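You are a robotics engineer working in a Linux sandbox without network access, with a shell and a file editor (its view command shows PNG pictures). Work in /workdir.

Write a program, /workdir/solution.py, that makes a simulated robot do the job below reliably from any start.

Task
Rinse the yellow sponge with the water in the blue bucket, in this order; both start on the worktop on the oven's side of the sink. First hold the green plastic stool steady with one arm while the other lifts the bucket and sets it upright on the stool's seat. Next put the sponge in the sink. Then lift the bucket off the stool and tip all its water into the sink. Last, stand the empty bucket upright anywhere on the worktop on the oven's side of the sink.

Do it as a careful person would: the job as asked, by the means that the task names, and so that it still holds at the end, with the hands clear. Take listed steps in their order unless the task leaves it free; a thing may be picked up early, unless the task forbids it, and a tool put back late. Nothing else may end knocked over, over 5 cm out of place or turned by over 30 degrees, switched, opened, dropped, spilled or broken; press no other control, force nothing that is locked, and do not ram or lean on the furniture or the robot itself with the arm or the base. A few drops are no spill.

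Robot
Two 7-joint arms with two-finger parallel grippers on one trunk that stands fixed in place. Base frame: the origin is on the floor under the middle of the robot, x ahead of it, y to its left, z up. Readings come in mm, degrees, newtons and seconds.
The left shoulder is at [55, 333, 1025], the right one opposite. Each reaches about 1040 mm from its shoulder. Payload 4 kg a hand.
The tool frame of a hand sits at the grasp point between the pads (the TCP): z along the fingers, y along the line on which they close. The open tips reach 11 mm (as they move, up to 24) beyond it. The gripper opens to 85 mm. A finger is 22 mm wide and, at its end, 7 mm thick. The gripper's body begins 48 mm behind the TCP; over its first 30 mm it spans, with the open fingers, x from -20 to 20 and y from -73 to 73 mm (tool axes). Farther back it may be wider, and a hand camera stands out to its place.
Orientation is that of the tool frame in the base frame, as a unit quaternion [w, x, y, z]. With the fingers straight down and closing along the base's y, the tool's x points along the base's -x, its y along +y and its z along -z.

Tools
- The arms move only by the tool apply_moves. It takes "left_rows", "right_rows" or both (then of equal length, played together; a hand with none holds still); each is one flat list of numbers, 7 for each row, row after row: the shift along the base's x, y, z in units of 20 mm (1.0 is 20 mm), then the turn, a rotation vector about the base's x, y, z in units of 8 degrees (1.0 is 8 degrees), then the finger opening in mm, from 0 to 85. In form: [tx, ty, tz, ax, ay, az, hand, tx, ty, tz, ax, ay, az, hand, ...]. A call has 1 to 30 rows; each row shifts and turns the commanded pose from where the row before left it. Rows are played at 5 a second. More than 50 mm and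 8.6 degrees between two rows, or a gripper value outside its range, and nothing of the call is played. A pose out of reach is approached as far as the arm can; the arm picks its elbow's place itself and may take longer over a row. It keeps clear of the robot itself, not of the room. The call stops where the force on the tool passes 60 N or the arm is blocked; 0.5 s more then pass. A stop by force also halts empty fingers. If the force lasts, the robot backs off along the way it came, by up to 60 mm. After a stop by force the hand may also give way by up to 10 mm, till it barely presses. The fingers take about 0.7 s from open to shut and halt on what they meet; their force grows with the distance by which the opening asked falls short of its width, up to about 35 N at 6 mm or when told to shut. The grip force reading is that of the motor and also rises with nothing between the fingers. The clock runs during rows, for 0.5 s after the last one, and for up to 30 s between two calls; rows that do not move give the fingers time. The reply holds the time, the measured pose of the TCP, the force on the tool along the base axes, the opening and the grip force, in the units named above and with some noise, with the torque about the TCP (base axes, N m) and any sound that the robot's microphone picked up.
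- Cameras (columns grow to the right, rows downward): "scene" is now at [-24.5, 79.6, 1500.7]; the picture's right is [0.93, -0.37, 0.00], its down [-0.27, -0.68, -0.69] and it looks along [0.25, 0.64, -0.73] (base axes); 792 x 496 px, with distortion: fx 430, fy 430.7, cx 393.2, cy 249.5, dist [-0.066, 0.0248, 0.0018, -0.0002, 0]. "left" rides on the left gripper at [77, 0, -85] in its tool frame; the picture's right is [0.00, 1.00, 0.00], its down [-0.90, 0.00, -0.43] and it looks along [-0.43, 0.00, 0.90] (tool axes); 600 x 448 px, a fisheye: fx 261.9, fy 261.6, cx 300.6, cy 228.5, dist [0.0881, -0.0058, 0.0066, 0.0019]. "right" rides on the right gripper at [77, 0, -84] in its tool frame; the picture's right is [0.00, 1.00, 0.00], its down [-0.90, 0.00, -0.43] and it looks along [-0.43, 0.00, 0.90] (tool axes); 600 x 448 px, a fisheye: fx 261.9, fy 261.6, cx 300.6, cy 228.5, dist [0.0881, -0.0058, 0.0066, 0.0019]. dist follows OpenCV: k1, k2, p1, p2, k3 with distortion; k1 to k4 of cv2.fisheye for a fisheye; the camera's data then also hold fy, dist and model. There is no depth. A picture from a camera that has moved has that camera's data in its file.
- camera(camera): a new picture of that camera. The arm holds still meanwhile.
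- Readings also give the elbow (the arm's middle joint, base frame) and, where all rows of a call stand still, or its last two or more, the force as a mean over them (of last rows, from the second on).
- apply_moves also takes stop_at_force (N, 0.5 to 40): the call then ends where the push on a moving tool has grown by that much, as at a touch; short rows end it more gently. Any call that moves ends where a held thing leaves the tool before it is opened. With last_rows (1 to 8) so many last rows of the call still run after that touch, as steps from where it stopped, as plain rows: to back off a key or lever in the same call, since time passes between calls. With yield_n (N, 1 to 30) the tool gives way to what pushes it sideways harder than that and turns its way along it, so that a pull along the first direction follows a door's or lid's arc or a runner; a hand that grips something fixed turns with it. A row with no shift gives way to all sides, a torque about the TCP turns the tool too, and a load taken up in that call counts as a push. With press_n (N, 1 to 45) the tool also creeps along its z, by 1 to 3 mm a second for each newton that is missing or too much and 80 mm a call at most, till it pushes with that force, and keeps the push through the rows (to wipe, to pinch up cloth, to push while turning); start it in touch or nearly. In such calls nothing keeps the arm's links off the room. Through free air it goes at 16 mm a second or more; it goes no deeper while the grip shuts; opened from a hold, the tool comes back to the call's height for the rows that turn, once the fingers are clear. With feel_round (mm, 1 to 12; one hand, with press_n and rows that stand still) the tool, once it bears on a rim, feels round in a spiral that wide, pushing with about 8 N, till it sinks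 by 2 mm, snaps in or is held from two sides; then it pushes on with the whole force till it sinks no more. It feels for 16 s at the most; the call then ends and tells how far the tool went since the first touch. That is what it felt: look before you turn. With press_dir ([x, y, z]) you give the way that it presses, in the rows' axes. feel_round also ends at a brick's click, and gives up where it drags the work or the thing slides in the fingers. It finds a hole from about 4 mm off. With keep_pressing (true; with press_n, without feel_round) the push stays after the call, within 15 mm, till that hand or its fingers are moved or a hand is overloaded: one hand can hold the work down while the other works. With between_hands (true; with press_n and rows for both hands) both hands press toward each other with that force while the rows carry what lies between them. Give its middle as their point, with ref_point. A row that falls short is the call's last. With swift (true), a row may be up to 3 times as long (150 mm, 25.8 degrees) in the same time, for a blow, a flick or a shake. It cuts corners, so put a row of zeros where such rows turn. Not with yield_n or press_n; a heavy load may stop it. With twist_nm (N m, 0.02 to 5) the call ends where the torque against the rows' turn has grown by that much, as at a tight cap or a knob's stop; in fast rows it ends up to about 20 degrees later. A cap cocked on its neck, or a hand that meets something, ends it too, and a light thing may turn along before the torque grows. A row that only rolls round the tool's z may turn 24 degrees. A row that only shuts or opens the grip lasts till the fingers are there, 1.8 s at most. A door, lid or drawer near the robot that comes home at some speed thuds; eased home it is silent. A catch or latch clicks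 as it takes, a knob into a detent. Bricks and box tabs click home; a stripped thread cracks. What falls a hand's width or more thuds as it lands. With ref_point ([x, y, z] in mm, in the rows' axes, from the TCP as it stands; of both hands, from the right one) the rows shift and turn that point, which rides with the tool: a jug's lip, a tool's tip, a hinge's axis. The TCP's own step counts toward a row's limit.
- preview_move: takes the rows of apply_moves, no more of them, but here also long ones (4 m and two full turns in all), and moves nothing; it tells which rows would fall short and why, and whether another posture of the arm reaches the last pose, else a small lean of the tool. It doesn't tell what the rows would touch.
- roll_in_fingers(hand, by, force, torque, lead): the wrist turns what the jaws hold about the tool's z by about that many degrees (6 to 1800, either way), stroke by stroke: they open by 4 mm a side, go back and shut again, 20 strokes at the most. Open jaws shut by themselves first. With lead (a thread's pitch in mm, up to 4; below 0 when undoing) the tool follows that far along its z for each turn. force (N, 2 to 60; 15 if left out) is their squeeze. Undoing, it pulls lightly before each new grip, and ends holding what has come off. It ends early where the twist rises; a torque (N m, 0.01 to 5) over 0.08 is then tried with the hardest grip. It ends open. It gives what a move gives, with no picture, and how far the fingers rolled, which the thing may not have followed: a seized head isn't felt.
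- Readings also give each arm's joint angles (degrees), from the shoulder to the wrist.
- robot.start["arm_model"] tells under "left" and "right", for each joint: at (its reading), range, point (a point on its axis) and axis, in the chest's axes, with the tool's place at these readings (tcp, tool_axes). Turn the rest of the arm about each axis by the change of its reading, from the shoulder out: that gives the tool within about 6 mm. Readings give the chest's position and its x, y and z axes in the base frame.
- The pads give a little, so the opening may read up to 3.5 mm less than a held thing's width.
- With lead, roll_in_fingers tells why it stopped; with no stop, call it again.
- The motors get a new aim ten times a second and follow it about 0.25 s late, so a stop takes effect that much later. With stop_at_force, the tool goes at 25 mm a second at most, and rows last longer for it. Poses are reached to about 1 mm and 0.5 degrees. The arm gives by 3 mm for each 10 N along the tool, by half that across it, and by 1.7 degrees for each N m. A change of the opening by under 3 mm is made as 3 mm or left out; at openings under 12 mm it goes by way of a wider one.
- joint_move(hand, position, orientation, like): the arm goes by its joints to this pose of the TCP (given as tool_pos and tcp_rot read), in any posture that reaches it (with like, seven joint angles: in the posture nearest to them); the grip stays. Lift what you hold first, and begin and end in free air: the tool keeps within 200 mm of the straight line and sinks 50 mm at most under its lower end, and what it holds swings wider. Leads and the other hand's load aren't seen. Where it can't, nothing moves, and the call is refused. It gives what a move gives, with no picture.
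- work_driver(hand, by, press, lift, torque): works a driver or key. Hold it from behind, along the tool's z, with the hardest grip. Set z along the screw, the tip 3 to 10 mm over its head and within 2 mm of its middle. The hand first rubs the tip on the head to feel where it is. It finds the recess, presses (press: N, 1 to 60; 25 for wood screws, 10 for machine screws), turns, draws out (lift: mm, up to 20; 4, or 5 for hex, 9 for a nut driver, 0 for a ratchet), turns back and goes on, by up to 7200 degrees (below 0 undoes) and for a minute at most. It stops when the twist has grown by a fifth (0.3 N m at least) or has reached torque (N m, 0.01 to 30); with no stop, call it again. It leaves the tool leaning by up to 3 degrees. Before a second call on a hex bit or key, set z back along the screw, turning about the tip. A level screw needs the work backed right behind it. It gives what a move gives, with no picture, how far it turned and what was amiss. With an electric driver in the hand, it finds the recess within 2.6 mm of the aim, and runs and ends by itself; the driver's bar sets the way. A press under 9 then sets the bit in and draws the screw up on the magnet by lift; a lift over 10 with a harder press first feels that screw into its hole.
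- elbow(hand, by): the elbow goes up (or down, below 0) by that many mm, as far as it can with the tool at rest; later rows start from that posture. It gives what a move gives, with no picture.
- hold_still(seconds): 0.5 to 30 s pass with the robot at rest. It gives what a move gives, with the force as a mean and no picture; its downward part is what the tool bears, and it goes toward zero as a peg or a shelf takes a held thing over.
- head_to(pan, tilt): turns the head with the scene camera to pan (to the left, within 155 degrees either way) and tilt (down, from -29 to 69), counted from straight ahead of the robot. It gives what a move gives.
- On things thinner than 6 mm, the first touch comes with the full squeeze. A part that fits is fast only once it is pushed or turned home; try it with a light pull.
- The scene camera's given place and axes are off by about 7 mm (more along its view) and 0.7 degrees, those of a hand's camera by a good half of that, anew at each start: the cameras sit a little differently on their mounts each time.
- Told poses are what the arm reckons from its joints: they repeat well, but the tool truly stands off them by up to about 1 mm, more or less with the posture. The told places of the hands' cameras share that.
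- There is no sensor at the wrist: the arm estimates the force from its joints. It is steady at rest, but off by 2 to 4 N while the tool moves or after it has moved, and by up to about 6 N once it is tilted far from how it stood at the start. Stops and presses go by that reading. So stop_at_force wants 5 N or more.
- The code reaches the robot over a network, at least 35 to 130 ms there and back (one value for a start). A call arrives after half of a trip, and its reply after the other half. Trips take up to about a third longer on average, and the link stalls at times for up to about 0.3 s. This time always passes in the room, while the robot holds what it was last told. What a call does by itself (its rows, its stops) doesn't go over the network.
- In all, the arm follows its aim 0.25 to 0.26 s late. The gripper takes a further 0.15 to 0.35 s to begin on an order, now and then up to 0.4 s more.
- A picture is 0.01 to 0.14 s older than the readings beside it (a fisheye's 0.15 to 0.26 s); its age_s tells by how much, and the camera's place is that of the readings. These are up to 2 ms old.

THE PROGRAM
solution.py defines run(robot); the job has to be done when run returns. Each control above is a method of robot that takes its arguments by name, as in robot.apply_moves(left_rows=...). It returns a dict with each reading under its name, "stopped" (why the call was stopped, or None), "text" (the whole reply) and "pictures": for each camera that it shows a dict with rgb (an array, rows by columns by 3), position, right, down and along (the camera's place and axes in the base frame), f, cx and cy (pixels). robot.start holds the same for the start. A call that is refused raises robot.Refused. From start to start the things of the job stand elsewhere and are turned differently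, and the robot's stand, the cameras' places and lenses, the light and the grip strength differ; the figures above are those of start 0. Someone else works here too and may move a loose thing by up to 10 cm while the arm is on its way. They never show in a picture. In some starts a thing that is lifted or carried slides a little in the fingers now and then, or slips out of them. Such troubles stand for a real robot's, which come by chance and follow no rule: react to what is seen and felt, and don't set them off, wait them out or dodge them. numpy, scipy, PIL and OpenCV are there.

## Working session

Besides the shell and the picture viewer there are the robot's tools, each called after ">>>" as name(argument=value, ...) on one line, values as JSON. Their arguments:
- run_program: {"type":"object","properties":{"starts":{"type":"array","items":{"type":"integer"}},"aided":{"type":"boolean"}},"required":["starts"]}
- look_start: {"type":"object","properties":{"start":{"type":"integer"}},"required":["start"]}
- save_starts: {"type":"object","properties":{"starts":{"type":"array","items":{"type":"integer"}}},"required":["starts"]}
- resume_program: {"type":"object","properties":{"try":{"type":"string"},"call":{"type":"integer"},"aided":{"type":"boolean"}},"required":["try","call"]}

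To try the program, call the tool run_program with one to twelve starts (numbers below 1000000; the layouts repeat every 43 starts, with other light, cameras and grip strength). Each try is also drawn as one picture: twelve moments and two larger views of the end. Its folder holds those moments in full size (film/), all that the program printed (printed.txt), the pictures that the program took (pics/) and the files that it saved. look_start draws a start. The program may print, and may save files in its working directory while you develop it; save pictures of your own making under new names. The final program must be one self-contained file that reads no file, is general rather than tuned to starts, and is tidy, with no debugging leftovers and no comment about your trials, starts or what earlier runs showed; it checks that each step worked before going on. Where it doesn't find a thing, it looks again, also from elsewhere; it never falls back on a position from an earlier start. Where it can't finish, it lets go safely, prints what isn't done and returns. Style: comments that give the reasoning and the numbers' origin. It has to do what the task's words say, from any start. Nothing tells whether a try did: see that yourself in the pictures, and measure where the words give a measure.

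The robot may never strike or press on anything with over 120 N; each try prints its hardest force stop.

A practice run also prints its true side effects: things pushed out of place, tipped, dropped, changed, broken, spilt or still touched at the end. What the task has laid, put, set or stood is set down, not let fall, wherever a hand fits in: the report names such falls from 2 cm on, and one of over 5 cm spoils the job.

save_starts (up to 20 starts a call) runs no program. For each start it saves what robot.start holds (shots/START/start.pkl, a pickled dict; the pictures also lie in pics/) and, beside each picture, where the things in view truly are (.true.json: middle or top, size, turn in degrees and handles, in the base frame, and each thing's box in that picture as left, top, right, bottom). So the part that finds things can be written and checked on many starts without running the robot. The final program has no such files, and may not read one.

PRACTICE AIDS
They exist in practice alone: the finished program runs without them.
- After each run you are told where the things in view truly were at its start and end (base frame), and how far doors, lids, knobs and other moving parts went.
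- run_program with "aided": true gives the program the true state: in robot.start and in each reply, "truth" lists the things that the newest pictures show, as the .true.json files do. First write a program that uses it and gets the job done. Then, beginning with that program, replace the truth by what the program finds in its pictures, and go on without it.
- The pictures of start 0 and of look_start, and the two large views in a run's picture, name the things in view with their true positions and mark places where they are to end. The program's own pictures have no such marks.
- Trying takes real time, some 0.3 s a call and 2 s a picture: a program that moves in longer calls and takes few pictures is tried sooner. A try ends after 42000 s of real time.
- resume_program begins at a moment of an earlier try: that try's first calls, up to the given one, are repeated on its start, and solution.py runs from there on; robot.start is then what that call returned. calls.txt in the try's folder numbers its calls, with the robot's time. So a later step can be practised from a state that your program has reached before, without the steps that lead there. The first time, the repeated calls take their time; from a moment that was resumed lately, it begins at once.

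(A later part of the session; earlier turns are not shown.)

```bash
cd /workdir && cat src/40_plans.py
```

```text
# ----------------------------------------------------------------------------
# Plans for the steps of the job.
# ----------------------------------------------------------------------------
def stack_poses(poses):
    """A list of (positions, axes), one for each stage, as two arrays with the stages on axis 1."""
    count = max(len(np.atleast_2d(p)) for p, _ in poses)
    return (np.stack([np.broadcast_to(p, (count, 3)) for p, _ in poses], 1),
            np.stack([np.broadcast_to(R, (count, 3, 3)) for _, R in poses], 1))


Chain = namedtuple("Chain", "score arm grip strokes joins")


def find_chains(scene, arm, grips, families, joins, good=28):
    """Ways to do a stroke of each family with one grip, best first.

    joins: the stage of each stroke at which it joins the carrying. The search ends early once
    a few chains score as good.
    """
    chains = []
    for grip in grips:
        for wrist_flip in (1, -1):
            found = [((), 0.0)]
            for k, family in enumerate(families):
                strokes = family(scene, arm, grip, wrist_flip)[:6]
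                found = [(chain + (s,), way + (sweep(chain[-1].q[joins[k - 1]], s.q[joins[k]]) if k else 0))
                         for chain, way in found for s in strokes]
                if not found:
                    break
            scored = [Chain(0.7 * min(s.score for s in chain) + 0.3 * np.mean([s.score for s in chain])
                            - 0.003 * way - grip.cost, arm, grip, chain, joins) for chain, way in found]
            chains += best_first(scored)[:3]
        if sum(chain.score > good for chain in chains) >= 4:
            break
    return best_first(chains)


def best_first(options):
    return sorted(options, key=lambda option: -option.score)


def nearest_arms(point):
    return sorted(ARMS.values(), key=lambda arm: length(arm.shoulder - point))


def carry_routes(scene, chain):
    """The routes from each stroke of the chain to the next, or None."""
    mover, routes = chain.grip.carrier(scene, chain.arm), []
    stops = [stroke.q[join] for stroke, join in zip(chain.strokes, chain.joins)]
    for start, goal in zip(stops, stops[1:]):
        routes.append(find_route(mover, start, goal))
        if routes[-1] is None:
            return None
    return routes


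def routed(scene, chains, alone=False):
    """Those of the chains that have routes, each with them. alone: the other arm will make way."""
    for chain in chains[:8]:
        routes = carry_routes(scene.with_arm(other_arm(chain.arm), None) if alone else scene, chain)
        if routes:
            yield chain, routes


def chain_space(scene, chain, routes):
    """Spheres round all the space that the arm and its load will take."""
    postures = [np.linspace(a, b, int(sweep(a, b) / 150) + 2) for route in routes for a, b in zip(route, route[1:])]
    return chain.grip.carrier(scene, chain.arm).swept(np.concatenate(postures + [s.q for s in chain.strokes]))


# --- Holding the stool -------------------------------------------------------
def leg_grips(scene, arm, to=None):
    """Strokes that take a leg between the jaws, one finger through the side of the stool.

    Given a Place, they go on to draw the stool there and to leave it.
    """
    stages = [(scene.stool, back) for back in (110, 50, 0)] + [(to, back) for back in (0, 50, 110) if to]

    def shape(x):
        leg = np.minimum(x[:, 0] * 8, 7.9).astype(int)
        face, side = rot_z(leg // 2 * np.pi / 2), leg % 2 * 2 - 1
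        height, pitch = between(x[:, 1], 265, 305), between(x[:, 2], 20, 62) * DEG
        half = leg_half_width(height)
        p = apply(face, vec(half - 10, side * (half - 24), height))
        R = axes_from(apply(face, vec(-np.cos(pitch), 0, -np.sin(pitch))), either(x[:, 3:4]) * UP)
        return (*stack_poses([(place.to_base(p - back * R[..., 2]), place.axes @ R) for place, back in stages]), 0.0)

    movers = [Mover(replace(scene, stool=place), arm, 85, near={"stool": 20} if back < 100 else {})
              for place, back in stages]
    return find_strokes(shape, 4, movers, samples=3000 * len(stages), rounds=4)


def seat_presses(scene, arm):
    """Strokes that put both shut fingertips on the seat's margin, clear of the bucket to come."""
    def shape(x):
        along = (x[:, 0] * 4 % 1 * 2 - 1) * (SEAT_HALF - 22)
        side = rot_z(scene.stool.yaw + np.floor(x[:, 0] * 4) * np.pi / 2)
        tip = scene.stool.origin + apply(side, vec(SEAT_HALF - 22, along, SEAT_Z + 5))
        heading, pitch = between(x[:, 1], -4, 4), between(x[:, 2], 20, 80) * DEG
        z = vec(np.cos(heading) * np.cos(pitch), np.sin(heading) * np.cos(pitch), -np.sin(pitch))
        R = axes_from(z, either(x[:, 3:4]) * UP)
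        p = tip - 20 * z
        return (*stack_poses([(p + 30 * UP - 15 * z, R), (p, R)]), 0.05 * (SEAT_HALF - np.abs(along)))

    mover = Mover(scene, arm, 0, near={"stool": 15})
    return find_strokes(shape, 4, [mover, mover], samples=20000, rounds=8)


# --- The bucket --------------------------------------------------------------
CARRY_TILT = 30 * DEG
FAR_FOOT = np.array([2 - BASE_RADIUS, 0, 0])
FAR_LIP = np.array([-RIM_RADIUS, 0, BUCKET_HEIGHT])


class RimGrip:
    """A pinch on the bucket's wall, 30 mm under the rim.

    The bucket's frame has its origin in the middle of the base and x towards the pinch. Upright,
    a full bucket (13 N at 135 mm) would pry the jaws open. So it is rolled up on the far edge of
    its foot and carried tilted by CARRY_TILT, nearly as it hangs; the water runs only from 70
    degrees on. The hand may lean along the rim, and flip turns it by half a turn.
    """
    WALL = unit([-0.12, 0, -1])

    def __init__(self, lean, flip):
        # One way the camera comes down beside the rim; far the other way, less of the pads is on the wall.
        self.cost = np.interp(lean / DEG, [-18, 0, 45, 54], [4, 0, 5, 15])
        self.sag = np.interp(lean / DEG, [33, 54], [6, 12]) * DEG       # what the jaws give under the hanging bucket
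        self.point = vec(133.5, 0, 235 + max(lean / DEG - 33, 0) / 2)   # past 33 degrees the palm would meet the rim
        self.axes = axes_from(self.WALL, np.array([0.0, flip, 0])) @ rot_y(lean)
        self.level = apply(rot_y(CARRY_TILT), UP) @ self.axes

    def tool(self, point, at, heading, tilt, sag=0.0):
        """The tool pose that brings this point of the bucket to at; the bucket tilts by sag more than the tool."""
        return (at + apply(rot_z(heading) @ rot_y(-tilt - sag), self.point - point),
                rot_z(heading) @ rot_y(-tilt) @ self.axes)

    def load(self, spheres=BUCKET_SPHERES, sag=0.0):
        return np.c_[(spheres[:, :3] - self.point) @ rot_y(sag) @ self.axes, spheres[:, 3]]

    def poses(self, base, heading, sag=0.0, draw=0.0):
        """Over the rim, pinching, half rolled, rolled, lifted. draw: how far the foot slides towards the hand."""
        foot, slide = base + apply(rot_z(heading), FAR_FOOT), apply(rot_z(heading), vec(draw, 0, 0))
        p, R = self.tool(FAR_FOOT, foot, heading, 0.0)
        return stack_poses([(p - 85 * apply(rot_z(heading), self.WALL), R), (p, R),
                            self.tool(FAR_FOOT, foot + slide / 2, heading, CARRY_TILT / 2, sag / 2),
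                            self.tool(FAR_FOOT, foot + slide, heading, CARRY_TILT, sag),
                            self.tool(FAR_FOOT, foot + slide + (52 - sag / DEG) * UP, heading, CARRY_TILT, sag)])

    def movers(self, scene, arm):
        """Those that go with poses(); what the bucket stands on touches only its lower part."""
        bare = Mover(scene, arm, 60, without=["bucket"])
        rolling = Mover(scene, arm, 15, self.load(BUCKET_TOP), without=["bucket"])
        return [bare, Mover(scene, arm, 60, self.load(BUCKET_TOP), without=["bucket"]), rolling, rolling,
                self.carrier(scene, arm)]

    def standing(self, p, R):
        """Where the bucket stands upright if the tool is at this pose; the heading points at the pinch."""
        B = R @ inverse(self.axes)
        return Place(*(p - B @ self.point)[:2], np.arctan2(B[1, 0], B[0, 0]))

    def carrier(self, scene, arm):
        return Mover(scene, arm, 15, self.load(sag=self.sag), without=["bucket"], level=self.level)


RIM_GRIPS = [RimGrip(lean * DEG, flip) for lean in (0, 18, 33, 45, -18, 54) for flip in (1, -1)]


def rim_cost(from_bail):
    """The bare half of the rim holds best. The bail's grip lies within 17 degrees and its lugs at 90;
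    between them the jaws would take in the wire too, and let the bucket slide when that swings."""
    return np.interp(np.abs(wrap(from_bail)) / DEG, [20, 30, 68, 78, 102, 114, 128], [90, 35, 35, 70, 70, 10, 0])


def bucket_lifts(scene, arm, grip, wrist_flip):
    """Rolling takes the hand 150 mm outwards. Where reach or room is short, the foot is drawn in to make up for it."""
    def shape(x):
        heading, draw = x[:, 0] * 2 * np.pi, 180 * np.maximum(2 * x[:, 1] - 1, 0)
        return (*grip.poses(scene.bucket.origin + scene.bucket_z * UP, heading, draw=draw),
                rim_cost(heading - scene.bucket.yaw) + 0.08 * draw)

    return find_strokes(shape, 2, grip.movers(scene, arm), wrist_flip)


def seat_landings(scene, arm, grip, wrist_flip):
    """The bucket goes on the middle of the seat, or up to 70 mm off it where the robot is in the way."""
    def shape(x):
        heading = x[:, 0] * 2 * np.pi
        shift = apply(rot_z(x[:, 1] * 2 * np.pi), vec(70 * x[:, 2] ** 2, 0, 0))
        foot = shift + apply(rot_z(heading - scene.stool.yaw), FAR_FOOT)
        cost = 0.25 * length(shift) + 0.3 * np.maximum(np.abs(foot).max(1) - (SEAT_HALF - 40), 0)
        return (*grip.poses(scene.stool.to_base(shift) + SEAT_Z * UP, heading, grip.sag), cost)

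    return find_strokes(shape, 3, grip.movers(scene, arm), wrist_flip, rounds=4)


def worktop_landings(scene, arm, grip, wrist_flip, towards=None):
    """On the bare stretch between the sink's flange and the things at the oven's end.

    The place is off the sponge, as near to the point towards as may be, and else well inside.
    """
    def shape(x):
        local = vec(between(x[:, 1], -495, -390), between(x[:, 2], -185, 40), WORKTOP_Z)
        spot = scene.kitchen.to_base(local)
        if towards is None:
            cost = 0.2 * (np.maximum(local[:, 0] + 420, 0) + np.maximum(-160 - local[:, 1], 0))
        else:
            cost = 0.15 * (length((spot - towards)[:, :2]) - length((scene.bucket.origin - towards)[:2]))
        if scene.sponge and scene.sponge_z == WORKTOP_Z:
            cost = cost + np.maximum(BASE_RADIUS + 90 - length((spot - scene.sponge.origin)[:, :2]), 0)
        return (*grip.poses(spot, x[:, 0] * 2 * np.pi, grip.sag), cost)

    return find_strokes(shape, 3, grip.movers(scene, arm), wrist_flip)


# The pour, stage by stage: the tool's tilt, the part of it that the weight of the water takes
# back by prying the jaws, and the TCP's height that keeps the bucket 25 mm off the worktop.
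POUR_TILTS = np.array([30, 48, 64, 78, 92, 106]) * DEG
POUR_SAGS = np.array([0, 0, 8, 13, 11, 0]) * DEG
POUR_HEIGHTS = WORKTOP_Z + np.array([352, 360, 358, 350, 328, 310.0])
POUR_DRY = np.array([1, 0.5, 0, 0, 0, 0])     # how far a stage may hang back: no water runs yet
THROW = 35.0        # mm that the stream flies forward on its way down


def pours(scene, arm, grip, wrist_flip, onto=None):
    """Pours whose stream falls well inside the sink, and on the point onto if there is one.

    The lip stays over one point while the water runs; the bucket may swing round it to spare reach.
    """
    def shape(x):
        lip = scene.kitchen.to_base(vec(*((2 * x[:, 1:3] - 1) * (SINK_HALF - 45)).T, 0))[:, None]
        swing = between(x[:, 3:4], -80, 80) * DEG
        heading = x[:, :1] * 2 * np.pi + swing * np.linspace(-0.6, 0.4, len(POUR_TILTS))
        back = unit((arm.shoulder - lip) * [1, 1, 0]) * (200 * x[:, 4:5] * POUR_DRY)[..., None]
        p = grip.tool(FAR_LIP, lip + back, heading, POUR_TILTS - POUR_SAGS)[0]
        p[..., 2] = POUR_HEIGHTS
        forward = -rot_z(heading[:, POUR_DRY == 0])[..., 0]
        ends = scene.kitchen.to_local(np.stack([lip - 25 * forward, lip + (THROW + 60) * forward]))
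        inside = (SINK_HALF - np.abs(ends[..., :2])).min((0, 2, 3))
        cost = 0.1 * np.maximum(100 - inside, 0) + 2 * np.maximum(50 - inside, 0) + 3 * np.abs(swing[:, 0])
        if onto is not None:
            cost = cost + 0.2 * np.maximum(length((lip[:, 0] + THROW * forward[:, 1] - onto)[:, :2]) - 10, 0)
        return p, grip.tool(FAR_LIP, lip, heading, POUR_TILTS)[1], cost

    movers = [Mover(scene, arm, 15, np.concatenate([grip.load(), grip.load(sag=-1.6 * sag)]) if sag else grip.load(),
                    without=["bucket"]) for sag in POUR_SAGS]
    return find_strokes(shape, 5, movers, wrist_flip, samples=3000, rounds=5)


def stream_point(grip, pour):
    """Where the water of this pour meets the sink's floor."""
    B = pour.R[-1] @ inverse(grip.axes)
    point = pour.p[-1] + B @ (FAR_LIP - grip.point) + THROW * unit(B[:, 2] * [1, 1, 0])
    return vec(point[0], point[1], SINK_FLOOR_Z)


def stool_chains(scene, arm):
    return find_chains(scene, arm, RIM_GRIPS, [bucket_lifts, seat_landings], [-1, -1])


Hold = namedtuple("Hold", "score ease arm stroke pressing chain")


def stool_holds(scene):
    """Ways to hold the stool that leave the other arm a way to bring the bucket, best first.

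    A grip on a leg holds it in all directions, so it counts for more than a press on the seat.
    The ease is the worst score of any stroke.
    """
    holds, alone = [], scene.without_arms()
    for carrier in nearest_arms(scene.bucket.origin + WORKTOP_Z * UP):
        holder = other_arm(carrier)
        for chain in stool_chains(alone, carrier)[:6]:
            landing = chain.strokes[1]
            kept_free = replace(alone, bucket=chain.grip.standing(landing.p[1], landing.R[1]), bucket_z=SEAT_Z,
                                reserved=chain.grip.carrier(alone, carrier).swept(landing.q[1:]))
            for family, bonus in ((leg_grips, 25), (seat_presses, 0)):
                for stroke in family(kept_free, holder)[:2]:
                    if carry_routes(alone.with_arm(holder, stroke.q[-1]), chain):
                        score = min(stroke.score, 25) + bonus * min(stroke.room / 15, 1) + 0.5 * chain.score
                        ease = min(s.score for s in (stroke, *chain.strokes))
                        holds.append(Hold(score, ease, holder, stroke, family is seat_presses, chain))
                if holds and best_first(holds)[0].score > 55:
                    return best_first(holds)
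    return best_first(holds)


def either_arm(scene, point, search, enough=15):
    """The options of the arm nearer to the point, and of the other too if those are poor."""
    options = []
    for arm in nearest_arms(point):
        options = best_first(options + search(scene.with_arm(other_arm(arm), None), arm))
        if options and options[0].score > enough:
            break
    return options


def pour_chains(scene, onto=None):
    """Ways to lift the bucket, pour it and stand it on the worktop, best first."""
    families = [bucket_lifts, lambda *args: pours(*args, onto), worktop_landings]
    return either_arm(scene, (scene.bucket.origin + scene.kitchen.origin) / 2,
                      lambda alone, arm: find_chains(alone, arm, RIM_GRIPS, families, [-1, 0, -1], good=22))


# --- Making a cramped start workable -----------------------------------------
Move = namedtuple("Move", "score arm stroke")
STOOL_OUTLINE = np.concatenate([apply(rot_z(k * np.pi / 2), vec(1, np.linspace(-1, 1, 7), 0)) * leg_half_width(z)
                                + z * UP for k in range(4) for z in (20, 420)])


def stool_draws(scene, place):
    return either_arm(scene, scene.stool.origin, lambda alone, arm: [
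        Move(stroke.score, arm, stroke) for stroke in leg_grips(alone, arm, place)])


def roomier_stool_places(scene):
    """Places, nearest first, at which one arm reaches the stool well and the other can set the bucket on it."""
    alone = scene.without_arms()
    grips = [(arm, grip, flip) for arm in ARMS.values() for grip in RIM_GRIPS for flip in (1, -1)
             if any(lift.score > 10 for lift in bucket_lifts(alone, arm, grip, flip))]
    fixed = [alone.solids(ARMS["left"])[name] for name in ("robot", "counter", "kitchen")]
    for shift in np.concatenate([ring(radius, 0, 16) for radius in (90, 140, 190, 240)]):
        # It may stand right against the cupboards now, but has to draw clear of everything.
        if all(solid.distance(scene.stool.to_base(STOOL_OUTLINE) + share * shift).min() > 18 * share
               for solid in fixed for share in (0.3, 0.6, 1)):
            there = replace(alone, stool=Place(*(scene.stool.origin + shift)[:2], scene.stool.yaw))
            carrier = next((arm for arm, grip, flip in grips
                            if any(s.score > 25 for s in seat_landings(there, arm, grip, flip))), None)
            if carrier and any(s.room > 30 for s in seat_presses(there, other_arm(carrier))):
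                yield there.stool


def easing_draws(scene):
    """Draws of the stool after which it can be held and reached with ease."""
    for place in islice(roomier_stool_places(scene), 6):
        for draw in stool_draws(scene, place)[:1]:
            if draw.score > 10 and any(hold.ease > 10 for hold in stool_holds(replace(scene, stool=place))[:1]):
                yield draw


def bucket_relays(scene):
    """Ways to stand the bucket nearer to the farther arm, each with its routes."""
    arm, taker = nearest_arms(scene.bucket.origin)
    families = [bucket_lifts, lambda *args: worktop_landings(*args, taker.shoulder)]
    return routed(scene, find_chains(scene.without_arms(), arm, RIM_GRIPS, families, [-1, -1]), alone=True)


# --- The sponge --------------------------------------------------------------
TOOL_DOWN = np.diag([-1.0, 1.0, -1.0])


class SpongeGrip:
    """A grip across the sponge's width, the hand leaning towards one of its ends.

    inset: how far from the middle, towards that end, the fingers take it. The lowest edge of
    the fingertips, which reach 21 mm past the TCP and are 22 mm wide, comes 27 mm under its top.
    """
    OPENING = 80

    def __init__(self, size, lean, inset):
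        self.size, self.cost = np.array(size), 6 * lean ** 2 + 0.15 * abs(inset)
        self.squeeze = 0.68 * size[1]       # squashed by a third, it pushes back with 8 N
        self.axes = TOOL_DOWN @ rot_y(lean)
        self.point = vec(inset, 0, size[2] - 27 + 21 * np.cos(lean) + 11 * abs(np.sin(lean)))

    def tool(self, base, heading, tilt):
        """The tool pose for the sponge on base; a tilt stands it on the edge of one end."""
        S = rot_z(heading) @ rot_y(tilt)
        raised = base + 0.47 * self.size[0] * np.abs(np.sin(tilt))[..., None] * UP
        return raised + apply(S, self.point), S @ self.axes

    def carrier(self, scene, arm):
        inside = lattice((-1, 0, 1), (-1, 1), (-1, 1)) * (self.size / 2 - 16) + self.size[2] / 2 * UP
        return Mover(scene, arm, 50, with_radius((inside - self.point) @ self.axes, 20))


def sponge_grips(size):
    return [SpongeGrip(size, lean * DEG, share * size[0]) for lean, share in
            ((0, 0), (22, 0), (-22, 0), (38, 0), (22, 0.2), (-22, -0.2), (40, 0.2), (54, 0.1), (66, 0.2))]


def sponge_picks(scene, arm, grip, wrist_flip):
    """The light sponge turns into line between the jaws, so these may come a little askew."""
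    def shape(x):
        skew = 15 * DEG * (2 * x[:, 1] - 1) ** 3
        along = scene.sponge.yaw + (x[:, 0] < 0.5) * np.pi
        p, R = grip.tool(scene.sponge.origin + WORKTOP_Z * UP, along, 0 * along)
        R = rot_z(skew) @ R
        return (*stack_poses([(p + 60 * UP - 30 * R[..., 2], R), (p, R), (p + 70 * UP, R)]), 60 * np.abs(skew))

    free, close = Mover(scene, arm, grip.OPENING), Mover(scene, arm, grip.OPENING, near={"counter": 22})
    return [s for s in find_strokes(shape, 2, [free, close, free], wrist_flip, samples=900) if s.room > 12]


def sponge_landings(scene, arm, grip, wrist_flip, aim):
    """Strokes that lay the sponge on the sink's floor, close to aim."""
    def shape(x):
        base = scene.kitchen.to_base(vec(*((2 * x[:, :2] - 1) * (SINK_HALF - 65)).T, SINK_FLOOR_Z))
        tilt = 22 * DEG * (2 * x[:, 3] - 1) ** 3
        p, R = grip.tool(base, x[:, 2] * 2 * np.pi, tilt)
        rise = (WORKTOP_Z - SINK_FLOOR_Z + 45) * UP - 100 * x[:, 4:5] * R[..., 2] * [1, 1, 0]
        cost = 0.15 * np.maximum(length(base - aim) - 10, 0) + 30 * np.abs(tilt)
        return (*stack_poses([(p + rise, R), (p + rise / 2, R), (p, R)]), cost)

    free = grip.carrier(scene, arm)
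    close = Mover(scene, arm, grip.OPENING, near={"counter": 12})
    return find_strokes(shape, 5, [free, free, close], wrist_flip, samples=3000, rounds=4)


def sponge_chains(scene, aim):
    families = [sponge_picks, lambda *args: sponge_landings(*args, aim)]
    return either_arm(scene, (scene.sponge.origin + aim) / 2,
                      lambda alone, arm: find_chains(alone, arm, sponge_grips(scene.sponge_size), families, [-1, 0]))


DRAG_OPENING = 30


def sponge_drags(scene):
    """Ways to draw the sponge with the fingertips from the wall or from the edge of reach.

    Two fingertips keep it from turning. They dent it by 10 mm on its trailing half: pressed on the
    leading half, it would roll over.
    """
    half, top = np.array(scene.sponge_size[:2]) / 2, (WORKTOP_Z + scene.sponge_size[2]) * UP

    def search(alone, arm):
        def shape(x):
            goal = scene.kitchen.to_base(vec(between(x[:, 0], -560, -350), between(x[:, 1], -150, 150), 0))
            pull, trail = goal - scene.sponge.origin, between(x[:, 2:3], 12, 25)
            heading, pitch = between(x[:, 3], -4, 4), between(x[:, 4], 20, 80) * DEG
            z = vec(np.cos(heading) * np.cos(pitch), np.sin(heading) * np.cos(pitch), -np.sin(pitch))
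            R = axes_from(z, either(x[:, 5:6]) * UP)
            touch = scene.sponge.origin - trail * unit(pull)
            tips = scene.sponge.to_local(np.stack([touch + 18 * R[..., 1], touch - 18 * R[..., 1]]))
            margin = (half - np.abs(tips[..., :2])).min((0, 2))
            cost = (0.03 * length(pull) + 0.3 * np.maximum(90 - length(pull), 0) + 2 * np.maximum(13 - margin, 0)
                    + 0.08 * np.maximum(length(goal + top - arm.shoulder) - 620, 0) - 0.2 * trail[:, 0] - 6 * pitch)
            # The tips reach 22 mm past the TCP, and their lower edge lies 11 mm off the middle.
            p = touch + top - 22 * z + 11 * axes_from(z, UP)[..., 0]
            return (*stack_poses([(p + 45 * UP, R), (p - 10 * UP, R),
                                  (p + pull - 10 * UP, R), (p + pull + 60 * UP, R)]), cost)

        mover = Mover(alone, arm, DRAG_OPENING, near={"counter": 22})
        return [Move(s.score, arm, s) for s in find_strokes(shape, 6, [mover] * 4, samples=15000, rounds=5)]

    return either_arm(scene, scene.sponge.origin, search)


# --- Looking, and making way -------------------------------------------------
CAMERA_PLACE = np.array([77.0, 0, -85])     # in the tool frame


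def viewpoints(scene, arm, name, target):
    """Postures in which the hand's camera looks down on a thing, the best first.

    The part of its picture that is free of fingers lies about 13 degrees off the tool's z; from
    270 mm on, the bucket's rim fits into it.
    """
    others = [solid for key, solid in scene.solids(arm).items() if key != name]

    def shape(x):
        heading, elevation = x[:, 0] * 2 * np.pi, between(x[:, 1], 25, 88) * DEG
        out = vec(np.cos(heading) * np.cos(elevation), np.sin(heading) * np.cos(elevation), np.sin(elevation))
        R = axes_from(-out, UP) @ rot_z(x[:, 2] * 2 * np.pi) @ rot_y(between(x[:, 4], 8, 18) * DEG)
        sight = out * between(x[:, 3:4], 270, 480)
        line = target + np.array([0.4, 0.6, 0.8])[:, None, None] * sight
        hidden = np.maximum(70 - np.min([solid.distance(line) for solid in others], (0, 1)), 0)
        cost = 25 * (np.pi / 2 - elevation) + 0.4 * hidden + 8 * x[:, 3]
        return (target + sight - apply(R, CAMERA_PLACE))[:, None], R[:, None], cost

    strokes = find_strokes(shape, 5, [Mover(scene, arm, 85)], samples=6000, rounds=2, plenty=55)
    return [s.q[0] for s in sorted(strokes, key=lambda s: 0.005 * sweep(s.q[0], scene.q[arm.name]) - s.score)]


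def resting_postures(scene, arm):
    """Postures with plenty of room all round, those nearest to the present one first."""
    now, mover = scene.q[arm.name], Mover(scene, arm, scene.opening[arm.name])
    spread = RANDOM.uniform(0.1, 1.5, (4000, 1)) * [1, 0.6, 0.6, 0.6, 0.3, 0.6, 0.2]
    q = np.clip(now + RANDOM.normal(size=spread.shape) * spread, Q_LOW + 15 * DEG, Q_HIGH - 15 * DEG)
    score = np.minimum(mover.room(q), 70) - 0.008 * sweep(q, now)
    return list(q[unlike(q, score, 6)])
```

```bash
cd /workdir && cat src/60_sight.py dbg.py
```

```text
# ----------------------------------------------------------------------------
# Seeing.
# ----------------------------------------------------------------------------
def colour_cast(rgb):
    """The colour of grey things in a picture. Walls, floor, worktop and arms are grey and fill most of it."""
    logs = np.log(rgb[::4, ::4].reshape(-1, 3) + 1.0)
    logs = logs[(logs.min(1) > np.log(50)) & (logs.max(1) < np.log(245))]
    tints = logs - logs.mean(1, keepdims=True)
    cast = np.median(tints, 0)
    for _ in range(3):
        gaps = length(tints - cast)
        cast = tints[gaps <= np.percentile(gaps, 40)].mean(0)
    return np.exp(cast)


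class View:
    """A picture with its camera's geometry, its colours freed of the cast."""

    def __init__(self, picture, cast, robot_spheres):
        self.position = np.array(picture["position"], float)
        self.axes = np.array([picture["right"], picture["down"], picture["along"]], float)
        self.focal = np.array([picture["f"], picture["fy"]], float)
        self.centre = np.array([picture["cx"], picture["cy"]], float)
        self.size = np.array(picture["rgb"].shape[1::-1])
        # Both lenses as a table from the angle off the axis to the radius in the picture; the
        # head camera's tangential distortion, about a pixel, is left out.
        k, self.on_hand = picture["dist"], picture["model"] == "fisheye"
        if self.on_hand:
            self.angles = t = np.linspace(0, 75 * DEG, 300)
            self.radii = t * (1 + k[0] * t ** 2 + k[1] * t ** 4 + k[2] * t ** 6 + k[3] * t ** 8)
        else:
            self.angles = np.linspace(0, 52 * DEG, 300)
            t = np.tan(self.angles)
            self.radii = t * (1 + k[0] * t ** 2 + k[1] * t ** 4 + k[4] * t ** 6)
        # The 6 added keeps the grain of dark pixels from passing for colour.
        smooth = cv2.GaussianBlur(np.float32(picture["rgb"] / cast), (0, 0), 0.8)
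        red, green, blue = np.moveaxis(np.log(smooth + 6), -1, 0)
        self.light = (red + green + blue) / 3
        self.blueness, self.greenness = blue - (red + green) / 2, green - red
        self.usable = ~self._covered(robot_spheres)

    def _covered(self, spheres):
        """The pixels that show the robot itself, or the black corners of a fisheye."""
        rays = self.rays(np.moveaxis(np.mgrid[1:self.size[1]:4, 1:self.size[0]:4][::-1], 0, -1))
        to_centres = spheres[:, :3] - self.position
        ratio = (spheres[:, 3] + 6) / length(to_centres)
        apart = ratio < 0.9     # leaves out the spheres round the camera itself
        covered = (rays @ unit(to_centres[apart]).T > np.sqrt(1 - ratio[apart] ** 2)).any(-1)
        covered |= rays @ self.axes[2] < np.cos(64 * DEG)
        return cv2.resize(np.uint8(covered), tuple(self.size), interpolation=cv2.INTER_NEAREST) > 0

    def project(self, points):
        """Pixels of points; those outside the lens's field land far off the picture."""
        c = (points - self.position) @ self.axes.T
        off_axis = np.arctan2(length(c[..., :2]), c[..., 2])
        radius = np.interp(off_axis, self.angles, self.radii, right=20)
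        return unit(c[..., :2]) * radius[..., None] * self.focal + self.centre

    def rays(self, pixels):
        xy = (pixels - self.centre) / self.focal
        off_axis = np.interp(length(xy), self.radii, self.angles)[..., None]
        return np.concatenate([unit(xy) * np.sin(off_axis), np.cos(off_axis)], -1) @ self.axes

    def sample(self, image, points):
        """The image's values at points of the room; NaN where they are hidden or out of the picture."""
        pixels = self.project(points)
        where = [pixels[..., 1], pixels[..., 0]]
        shown = ndimage.map_coordinates(self.usable, where, order=0)
        return np.where(shown, ndimage.map_coordinates(image, where, order=1), np.nan)

    def on_plane(self, pixels, z):
        rays = self.rays(pixels)
        return self.position + rays * ((z - self.position[2]) / np.minimum(rays[..., 2:], -1e-3))

    def blue(self):
        """The bucket reads 0.3 to 1.2 here, everything grey about 0."""
        return self.blueness - 0.28

    def leafy(self, least):
        """Green or yellow: the stool reads 0.2 to 0.5, the sponge 0.35 and more, the beige doors 0.

        Dark things take on a tint from their neighbours, so more is asked of them.
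        """
        return 2.5 * self.greenness - self.blueness - 4 * np.maximum(self.blueness, 0) - least - 2 / np.exp(self.light)


# --- Fitting a shape to the outline of a patch of colour -------------------------
class Shape:
    """A thing as upright, tapered blocks.

    Rows of (bottom, top, half length, half width and corner radius at the bottom, flare per mm up,
    rounding of the edges).
    """

    def __init__(self, *rows):
        self.low, self.high, self.half_x, self.half_y, self.corner, self.flare, self.rounding = np.float32(rows).T
        self.height, self.size = float(self.high.max()), float(self.half_x.max())
        self.box = (2 * self.size, 2 * float(self.half_y.max()), self.height)

    def gaps(self, origins, rays, reach):
        """The signed distance from each block to its own point on each ray. All in the thing's frame."""
        x, y, z = (origins[..., k, None] + reach * rays[..., k, None] for k in range(3))
        x, y = np.abs(x) - self.half_x + self.corner, np.abs(y) - self.half_y + self.corner
        out = np.hypot(np.maximum(x, 0), np.maximum(y, 0)) + np.minimum(np.maximum(x, y), 0)
        out += self.rounding - self.corner - self.flare * (z - self.low)
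        up = np.maximum(self.low - z, z - self.high) + self.rounding
        return np.hypot(np.maximum(out, 0), np.maximum(up, 0)) + np.minimum(np.maximum(out, up), 0) - self.rounding

    def closest(self, origins, rays, halvings=8):
        """How far along the rays they come closest to each block, or are deepest in it; by bisection."""
        origins, rays = np.float32(origins), np.float32(rays)
        step = np.hypot(1.5 * self.size, self.height / 2).item()
        reach = np.sum((np.float32(self.height / 2 * UP) - origins) * rays, -1, keepdims=True)
        for _ in range(halvings):
            step /= 2
            reach = np.maximum(reach + step * np.sign(self.gaps(origins, rays, reach - 1)
                                                      - self.gaps(origins, rays, reach + 1)), 1)
        return reach


BUCKET_SHAPE = Shape((0, 255, 100, 100, 100, 0.125, 6), (248, BUCKET_HEIGHT, *[RIM_RADIUS] * 3, 0, 2))
STOOL_SHAPE = Shape((0, 418, 178, 178, 14, -0.092, 3), (412, SEAT_Z, SEAT_HALF, SEAT_HALF, 20, 0, 10))
SPONGE_SHAPES = [Shape((0, height, long / 2, wide / 2, 9, 0, 2)) for long, wide, height in SPONGE_SIZES]


class Outline:
    """Rays through the edge of some patches in a picture, each with a second ray a pixel further out."""

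    def __init__(self, view, patches, most=700):
        inside = np.uint8(patches)
        field = cv2.GaussianBlur(np.float32(inside), (0, 0), 2)
        rows, columns = np.nonzero(inside > cv2.erode(inside, cv2.getStructuringElement(cv2.MORPH_CROSS, (3, 3))))
        pixels = np.c_[columns, rows].astype(float)
        outward = -unit(np.stack([g[rows, columns] for g in np.gradient(field)[::-1]], -1))
        # An edge against the picture's border or the black gripper is no edge of the thing.
        beyond = np.round(pixels + 4 * outward).astype(int)
        real = ((beyond >= 0) & (beyond < view.size)).all(1)
        real[real] = view.light[beyond[real, 1], beyond[real, 0]] > np.log(26)
        self.view, self.stride = view, int(real.sum()) // most + 1
        self.rays = view.rays(np.stack([pixels, pixels + outward])[:, real][:, ::self.stride])

    def misses(self, shape, base, axes, every=1, reach=None):
        """For stacks of poses: by how much the rays miss the shape, whether their edge faces as
        its own would, and how far away that is."""
        origins = np.float32(apply(inverse(axes), self.view.position - base)[..., None, :])
        on, outside = (np.float32(rays[::every] @ axes) for rays in self.rays)
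        if reach is None:
            reach = shape.closest(origins, on, 8 if every == 1 else 6)
        miss = shape.gaps(origins, on, reach).min(-1)
        slope = (shape.gaps(origins, outside, reach).min(-1) - miss) * self.view.focal[0] / reach[..., 0]
        return miss, slope > 0.3, reach


Fit = namedtuple("Fit", "place seen stray firmness view shape swell")


def fit_outline(outline, shape, z, guesses, turnable, expected):
    """The place (x, y, heading) at which the shape, standing at height z, has the outline's edge as its own.

    Edges where something hides the thing lie inside it and drop out as outliers; those outside
    keep some pull. The fit tells how much edge it saw (mm), which share strayed outside, and how
    much edge fixes its worst-known direction.
    """
    def misses(x, **options):
        return outline.misses(shape, vec(x[..., 0], x[..., 1], z), rot_z(x[..., 2]), **options)

    spread, scores = 0.25 * shape.size, []
    for part in np.array_split(guesses, len(guesses) // 100 + 1):
        miss, facing, _ = misses(part, every=len(outline.rays[0]) // 120 + 1)
        scores.append((np.maximum(1 - (miss / spread) ** 2, 0) * facing - 0.5 * (miss > spread)).sum(1))
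    # Where the outline leaves a choice, the thing most likely has not moved.
    scores = np.concatenate(scores) - (0.03 * length(guesses[:, :2] - expected.origin[:2]) if expected else 0)
    steps = np.diag([1, 1, 1 / shape.size])[:3 if turnable else 2]      # each moves the edge by about a millimetre
    # A camera that is off along its view shows the thing some per cent too large or small: that is the swell.
    prior = np.diag([0.03] * len(steps) + [0.02 * len(outline.rays[0])])
    fits = []
    for x in guesses[np.argsort(-scores)[:3]]:
        swell = 0.0
        for slack in np.geomspace(spread, 2.5 + 0.015 * shape.size, 12):
            miss, facing, reach = misses(x)
            change = np.c_[(misses(x + steps, reach=reach)[0] - miss).T, -np.ones(len(miss))]
            pixel = np.maximum(reach[:, 0], 50) / outline.view.focal[0]
            error = (miss - swell) / (slack + 1.5 * pixel)
            weight = facing * np.where(error > 0, 1 / (1 + error ** 2), np.maximum(1 - error ** 2, 0) ** 2)
            pull = weight * (np.median(pixel) / pixel) ** 2     # near edges suffer least from the camera's errors
            step = np.linalg.solve(change.T @ (pull[:, None] * change) + prior,
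                                   change.T @ (pull * (miss - swell)) + prior[-1] * swell)
            x, swell = x - step[:-1] @ steps, np.clip(swell - step[-1], -0.06 * shape.size, 0.06 * shape.size)
        edge, change = weight * (error < 1) * pixel * outline.stride, change[:, :-1]
        fits.append(Fit(Place(*x), edge.sum(), np.mean((error > 2) & (miss < shape.size)),
                        np.linalg.eigvalsh(change.T @ (edge[:, None] * change))[0], outline.view, shape, swell))
    return max(fits, key=lambda fit: fit.seen * (1 - fit.stray))


def find_standing(view, kind, shape, z, allowed, expected=None):
    """Fit a shape of a kind of thing, standing at height z, to the patches of its colour; None if nothing fits.

    It is sought where allowed(points) holds, and within 120 mm of the expected place.
    """
    colour = kind.colour(view)
    mask = cv2.morphologyEx(np.uint8(colour > 0), cv2.MORPH_OPEN, np.ones((3, 3), np.uint8))
    _, labels, stats, middles = cv2.connectedComponentsWithStats(mask)
    points, pixels = view.on_plane(middles, z + 0.8 * shape.height), stats[:, cv2.CC_STAT_AREA]
    areas = pixels * (length(points - view.position) / view.focal[0]) ** 2
    vivid = np.bincount(labels.ravel(), colour.ravel()) > 0.06 * pixels       # which the background never is
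    sizeable = vivid & (areas > 0.03 * shape.size ** 2) & (pixels > 25)
    good, guesses = sizeable & allowed(points), [np.empty((0, 3))]
    if good.any():
        x, y, _ = points[np.argmax(areas * good)]
        around = np.linspace(-1.3, 1.3, 11) * shape.size
        guesses.append(lattice(x + around, y + around, np.arange(0, kind.period + 0.01, 17 * DEG)))
    if expected:
        origin, rays = expected.to_local(view.position) - z * UP, view.rays(middles) @ expected.axes
        good |= sizeable & (shape.gaps(origin, rays, shape.closest(origin, rays)).min(-1) < 120)
        around = np.linspace(-0.8, 0.8, 9) * shape.size
        guesses.append(lattice(expected.origin[0] + around, expected.origin[1] + around, [expected.yaw]))
    outline = Outline(view, ndimage.binary_fill_holes(good[labels])) if good.any() else None
    if outline is None or len(outline.rays[0]) < 20:
        return None
    fit = fit_outline(outline, shape, z, np.concatenate(guesses), kind.period > 0, expected)
    return fit if allowed(fit.place.origin[None])[0] else None


def within(place, low, high):
    """A test for points in a rectangle of a Place's frame."""
    return lambda points: np.all((place.to_local(points)[:, :2] > low) & (place.to_local(points)[:, :2] < high), 1)


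# How to know each thing. shapes: the ways it may lie, the usual one first. period: the turn after which
# it looks the same. sure_edge: the mm of its outline that make a sighting sure, enough to take in a
# corner or a good part of the rim.
Kind = namedtuple("Kind", "shapes colour period sure_edge")
KINDS = {"bucket": Kind([BUCKET_SHAPE], View.blue, 0, 200),
         "stool": Kind([STOOL_SHAPE], lambda view: view.leafy(0.09), np.pi / 2, 450),
         "sponge": Kind(SPONGE_SHAPES, lambda view: view.leafy(0.2), np.pi, 150)}


def sure_fit(view, kind, z, allowed, expected):
    """The fit of a thing that the view shows beyond doubt, or None. An unusual lie has to fit much better."""
    fits = [find_standing(view, kind, shape, z, allowed, expected) for shape in kind.shapes]
    fits = [fit for fit in fits if fit and fit.stray < 0.15
            and fit.seen > kind.sure_edge and fit.firmness > 0.08 * kind.sure_edge]
    return max(fits, key=lambda fit: fit.seen * (1.3 if fit.shape is kind.shapes[0] else 1), default=None)


# --- Which way the bucket is turned ----------------------------------------------
HEADINGS = np.arange(72) * 5 * DEG


def spout_evidence(view, base):
    """For each heading of the bail: how well the rim's outline fits a spout on the opposite side.

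    The spout stands out by 9 mm and fades within 25 degrees either way; the lugs, at right angles, by 3 mm.
    """
    rays = Outline(view, ndimage.binary_fill_holes(view.blue() > 0), most=4000).rays[0]
    offsets = view.position + rays * (base[2] + BUCKET_HEIGHT - view.position[2]) / rays[:, 2:] - base
    bulge = length(offsets[:, :2]) - RIM_RADIUS
    # Only where the rim itself is the outline, not the wall under it or something in front.
    wall, rim = BUCKET_SHAPE.gaps(view.position - base, rays, BUCKET_SHAPE.closest(view.position - base, rays)).T
    on_rim = (bulge > -9) & (bulge < 18) & (rim < wall)
    bins = np.round(np.arctan2(offsets[on_rim, 1], offsets[on_rim, 0]) / HEADINGS[1]).astype(int) % len(HEADINGS)
    seen = np.unique(bins)
    if len(seen) < 20:
        return np.zeros(len(HEADINGS))
    bulge, angle = np.array([np.median(bulge[on_rim][bins == k]) for k in seen]), HEADINGS[seen]
    from_bail = np.abs(wrap(angle - HEADINGS[:, None])) / DEG
    rest = bulge - np.interp(from_bail, [82, 86, 94, 98, 155, 163, 177], [0, 3, 3, 0, 0, 2, 9])
    # What is left is the camera's error: the rim a little larger, off centre or oval.
    smooth = np.stack([angle * 0 + 1, np.cos(angle), np.sin(angle), 0.3 * np.cos(2 * angle), 0.3 * np.sin(2 * angle)], 1)
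    weight = np.ones_like(rest)
    for _ in range(5):
        normal = np.einsum("hb,bi,bj->hij", weight, smooth, smooth) + 0.3 * np.eye(5)
        error = rest - np.linalg.solve(normal, ((weight * rest) @ smooth)[..., None])[..., 0] @ smooth.T
        weight = 1 / (1 + (error / 2.5) ** 2)
    return weight.sum(1) * unit(view.position - base - BUCKET_HEIGHT * UP)[2] ** 2      # steep views tell most


def likeliest_heading(evidence):
    """The heading with the most evidence, and its lead over any more than 35 degrees from it."""
    evidence = ndimage.gaussian_filter1d(evidence, 1, mode="wrap")
    best = HEADINGS[evidence.argmax()]
    return best, evidence.max() - evidence[np.abs(wrap(HEADINGS - best)) > 35 * DEG].max()


# --- The kitchen -----------------------------------------------------------------
def edge_points(*edges):
    """For edges in the worktop's plane (start, end, way to the lighter side): a point and that way every 20 mm."""
    rows = []
    for start, end, lighter in edges:
        points = np.linspace(start, end, int(length(np.subtract(end, start)) / 20) + 1)
        rows.append(np.stack([vec(*points.T, WORKTOP_Z), np.broadcast_to([*lighter, 0], (len(points), 3))], 1))
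    return np.concatenate(rows)


# The worktop is lighter than the sink's steel flange, and that is lighter than the bowl.
SINK_EDGES = edge_points(
    ((-250, -225), (250, -225), (0, -1)), ((-274, -200), (-274, 260), (-1, 0)), ((274, -200), (274, 260), (1, 0)),
    ((-190, -187), (190, -187), (0, -1)), ((-230, -150), (-230, 150), (-1, 0)), ((230, -150), (230, 150), (1, 0)),
    ((-190, 179), (190, 179), (0, 1)))
# It is also lighter than the wall, the gap to the oven and the doors under its front edge.
KITCHEN_EDGES = np.concatenate([SINK_EDGES, edge_points(
    ((-660, 298), (-290, 298), (0, -1)), ((-963, -300), (-963, 20), (1, 0)), ((-940, -319), (900, -319), (0, 1)))])


def grey_light(view):
    """The picture's lightness without the blue bucket, whose outline would pass for an edge."""
    return np.where(cv2.dilate(view.blue(), np.ones((7, 7), np.uint8)) > 0, np.nan, view.light)


def mean_of_seen(layers):
    """The mean over pictures, leaving out those that do not show a point; 0 if none does."""
    return np.nansum(layers, 0) / np.maximum(np.isfinite(layers).sum(0), 1)


def refine_kitchen(views, kitchen):
    """The kitchen's place where its edges are sharpest, their contrast there, and that of the sink's alone."""
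    lights = [grey_light(view) for view in views]

    def contrasts(x, reach):
        place = Place(x[0], x[1], x[2] / 500)
        offsets = reach * np.array([[0.5, 1], [-0.5, -1]])[..., None, None]
        sides = place.to_base(KITCHEN_EDGES[:, 0] + offsets * KITCHEN_EDGES[:, 1])
        steps = [np.subtract(*view.sample(light, sides)) for view, light in zip(views, lights)]
        return mean_of_seen(np.tanh(np.array(steps) / 0.25)).mean(0)      # clipped, so that no one edge rules

    x = np.r_[kitchen.origin[:2], kitchen.yaw * 500]
    for reach in (18, 7):
        x = minimize(lambda x: -contrasts(x, reach).mean(), x, method="Nelder-Mead", options={
            "initial_simplex": x + np.r_[np.zeros((1, 3)), np.eye(3) * reach], "xatol": 0.5, "fatol": 1}).x
    found = contrasts(x, 12)
    return Place(x[0], x[1], x[2] / 500), found.mean(), found[:len(SINK_EDGES)].mean()


def find_kitchen(views):
    """Slide the kitchen's edges over a floor plan of the pictures at worktop height, at every heading."""
    cell, half = 10, 190
    plan = vec(*np.meshgrid(*[np.arange(-half, half + 1) * cell] * 2), WORKTOP_Z)
    layers = [view.sample(cv2.GaussianBlur(grey_light(view), (0, 0), 1.2), plan) for view in views]
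    slopes = mean_of_seen(np.tanh(np.array([np.gradient(layer)[::-1] for layer in layers]) / 0.08))
    slopes = np.float32([cv2.GaussianBlur(slope, (0, 0), 1.2) for slope in slopes])
    # The robot stands before the worktop, with the sink within its reach.
    robot = lattice(np.arange(-1100, 700, 15), np.arange(-1050, -440, 15))
    points, lighter = np.moveaxis(KITCHEN_EDGES[::2, :, :2], 1, 0)
    candidates = []
    for yaw in np.arange(0, 360, 3) * DEG:
        axes = rot_z(yaw)[:2, :2]
        origins = -robot @ axes.T
        cells = np.round((origins[:, None] + points @ axes.T) / cell).astype(int)
        columns, rows = np.moveaxis(np.clip(cells + half, 0, 2 * half), -1, 0)
        score = (slopes[:, rows, columns] * (lighter @ axes.T).T[:, None]).sum((0, 2))
        candidates.append((score.max(), Place(*origins[score.argmax()], yaw)))
    best = sorted(candidates, key=lambda c: -c[0])[:4]
    return max((refine_kitchen(views, place) for _, place in best), key=lambda found: found[1])


# ---- practice-only logging ----
import time as _time, builtins as _b
_file = open("log.txt", "w", buffering=1)
def print(*a):
    _b.print(*a, file=_file)
    if isinstance(a[0], str) and a[0].startswith(("Hitch", "Done", "Not done", "Letting")): _b.print(*a)
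_T = {}
def _truth(body):
    T = {t["name"]: t for t in body.readings.get("truth") or []}
    _T.update(T); return T
def _fmt(a): return np.round(np.asarray(a, float)).astype(int).tolist()
def _log(body, tag, arm=None):
    r = body.readings; T = _truth(body)
    s = "%6.1f #%d %s" % (r["clock"], getattr(body, "_n", 0), tag)
    if arm: s += " F %s w %.1f q %s" % (r[arm.name + "_ft_force"], r[arm.name + "_width"], _fmt(body.scene.q[arm.name] / DEG))
    if "bucket" in T: s += " | b %s y%d t%d" % (_fmt(T["bucket"]["centre"]), T["bucket"]["yaw"] - 90, T["bucket"]["tilt"])
    if "plastic stool" in T: s += " st %s %d" % (_fmt(T["plastic stool"]["centre"][:2]), T["plastic stool"]["yaw"])
    if "sponge" in T: s += " sp %s" % _fmt(T["sponge"]["centre"])
    print(s)
def _wrap(owner, name, after):
    f = getattr(owner, name) if not isinstance(owner, dict) else owner[name]
    def g(*a, **k):
        t = _time.process_time(); out = f(*a, **k); after(out, _time.process_time() - t, *a, **k); return out
    owner.__setitem__(name, g) if isinstance(owner, dict) else setattr(owner, name, g)
_call = Body.call
def _dbg_call(self, control, **a):
    self._n = getattr(self, "_n", 0) + 1
    try: r = _call(self, control, **a)
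    except Exception as e:
        self._n -= 1; print("      REFUSED", control, str(e)[:150]); raise
    _truth(self)
    odd = [l for l in r["text"].split("\n") if any(w in l for w in ("sound", "hear", "thud", "short", "left the"))]
    if (r["stopped"] and "stop_at_force" not in a) or odd: print("      #%d %s STOPPED %s %s" % (self._n, control, r["stopped"], odd))
    return r
Body.call = _dbg_call
def _err(name, place):
    t = _T.get({"stool": "plastic stool"}.get(name, name))
    if place is None: return "None"
    s = "%s y%d" % (_fmt(place.origin[:2]), place.yaw / DEG)
    if t:
        s += " err %s" % _fmt(place.origin[:2] - t["centre"][:2])
        if name == "bucket": s += " %d" % (wrap(place.yaw - (t["yaw"] - 90) * DEG) / DEG)
        if name == "stool": s += " %d" % (wrap(place.yaw - t["yaw"] * DEG, np.pi / 2) / DEG)
    return s
def _kit(e):
    k = e.scene.kitchen; t = _T.get("sink bowl inside")
    print("   kitchen", _fmt(k.origin[:2]), round(k.yaw / DEG, 1), t and ("err", _fmt(k.origin[:2] - t["top"][:2])))
_wrap(Eyes, "survey", lambda o, t, e: (_kit(e), print("   bucket", _err("bucket", e.scene.bucket), "stool", _err("stool", e.scene.stool))))
_wrap(Eyes, "sharpen_kitchen", lambda o, t, e, v: _kit(e))
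_fs = find_standing
_fits = []
def find_standing(*a):
    global _last
    _last = f = _fs(*a); _fits.append(f); return f
def _lastfit():
    s = " ".join("[h%d seen %d stray %.2f firm %d]" % (f.shape.height, *f[1:4]) for f in _fits if f); _fits.clear(); return s
_wrap(Eyes, "sight", lambda o, t, e, n, v: print("   #%d sight" % getattr(e.body, "_n", 0), n, "hand" if v[-1].on_hand else "head", o, _err(n, getattr(e.scene, n)) if o else _err(n, _last and _last.place), e.scene.height(n), _lastfit()))
_wrap(Eyes, "recheck", lambda o, t, e, n, a: print("   #%d recheck" % e.body._n, n, _err(n, o), _lastfit()))
_wrap(Eyes, "measure", lambda o, t, e, n: _log(e.body, "measured %s %s" % (n, _err(n, getattr(e.scene, n)))))
_wrap(Eyes, "sponge_share", lambda o, t, e, a: _log(e.body, "yellow %.3f" % o, a))
_wrap(globals(), "likeliest_heading", lambda o, t, e: print("   heading %d lead %.1f" % (o[0] / DEG, o[1])))
def _chain(c): return "%s sc %d rooms %s scores %s grip %s" % (c.arm.name, c.score, _fmt([s.room for s in c.strokes]), _fmt([s.score for s in c.strokes]), RIM_GRIPS.index(c.grip) if c.grip in RIM_GRIPS else (round(np.arcsin(-(TOOL_DOWN @ c.grip.axes)[2, 0]) / DEG), _fmt(c.grip.point)))
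_wrap(globals(), "stool_holds", lambda o, t, *a: print("   PLAN hold %.0fs" % t, o and (o[0].arm.name, "press" if o[0].pressing else "leg", round(o[0].stroke.room), "ease %d" % o[0].ease, _chain(o[0].chain))))
_wrap(globals(), "stool_draws", lambda o, t, sc, pl: print("   PLAN draw %.0fs" % t, _fmt(pl.origin - sc.stool.origin), o and (o[0].arm.name, round(o[0].stroke.room))))
_wrap(globals(), "pour_chains", lambda o, t, *a: print("   PLAN pour %.0fs" % t, o and _chain(o[0])))
_wrap(globals(), "sponge_chains", lambda o, t, *a: print("   PLAN sponge %.0fs" % t, o and _chain(o[0])))
_wrap(globals(), "sponge_drags", lambda o, t, *a: print("   PLAN drag %.0fs" % t, o and (o[0].arm.name, round(o[0].stroke.room), _fmt(o[0].stroke.p[2] - o[0].stroke.p[1]))))
_wrap(Body, "reach", lambda o, t, b, arm, s, k, shift=0.0, **kw: _log(b, " reach %d %s %s off %s" % (k, kw.get("guard", ""), "free" if o else "TOUCH", _fmt(b.pose(arm)[0] - s.p[k])), arm))
_wrap(Body, "move_joints", lambda o, t, b, arm, q: o or _log(b, " STRAYED want %s" % _fmt(q / DEG), arm))
def _route(o, t, m, *a, **k):
    if o is None: print("   no route %.0fs" % t)
    elif m.level is not None and len(a) > 2:
        r = m.rooms(np.concatenate([np.linspace(x, y, 12) for x, y in zip(o, o[1:])]))
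        print("   carry route %d stops, rooms min %s ends %s %s %.0fs" % (len(o), _fmt(r.min(0)), _fmt(r[0]), _fmt(r[-1]), t))
_wrap(globals(), "find_route", _route)
_wrap(Body, "weight", lambda o, t, b, arm, *a: _log(b, " weight %.1f" % o, arm))
_grip = Body.grip
def _dbg_grip(self, arm, opening):
    new = opening != self.scene.opening[arm.name]; w = _grip(self, arm, opening)
    if new and opening < 60: _log(self, " grip %d" % opening, arm)
    return w
Body.grip = _dbg_grip
for _n in ("hold_stool", "lift_bucket", "set_bucket_down", "pour", "drag_sponge", "let_go", "draw_stool", "relay_bucket"):
    _wrap(Job, _n, lambda o, t, j, *a, _n=_n: _log(j.body, "== " + _n))

_is_at = Body.is_at
def _dbg_is_at(self, arm, p, R):
    ok = _is_at(self, arm, p, R)
    if not ok:
        P, Q = self.pose(arm)
        _log(self, " NOT AT off %s %.1f deg T %s stopped %s | %s" % (_fmt(P - p), Rotation.from_matrix(Q @ R.T).magnitude() / DEG, self.readings[arm.name + "_torque"], self.readings["stopped"], self.readings["text"].split("\n")[0][:300]), arm)
    return ok
Body.is_at = _dbg_is_at
```

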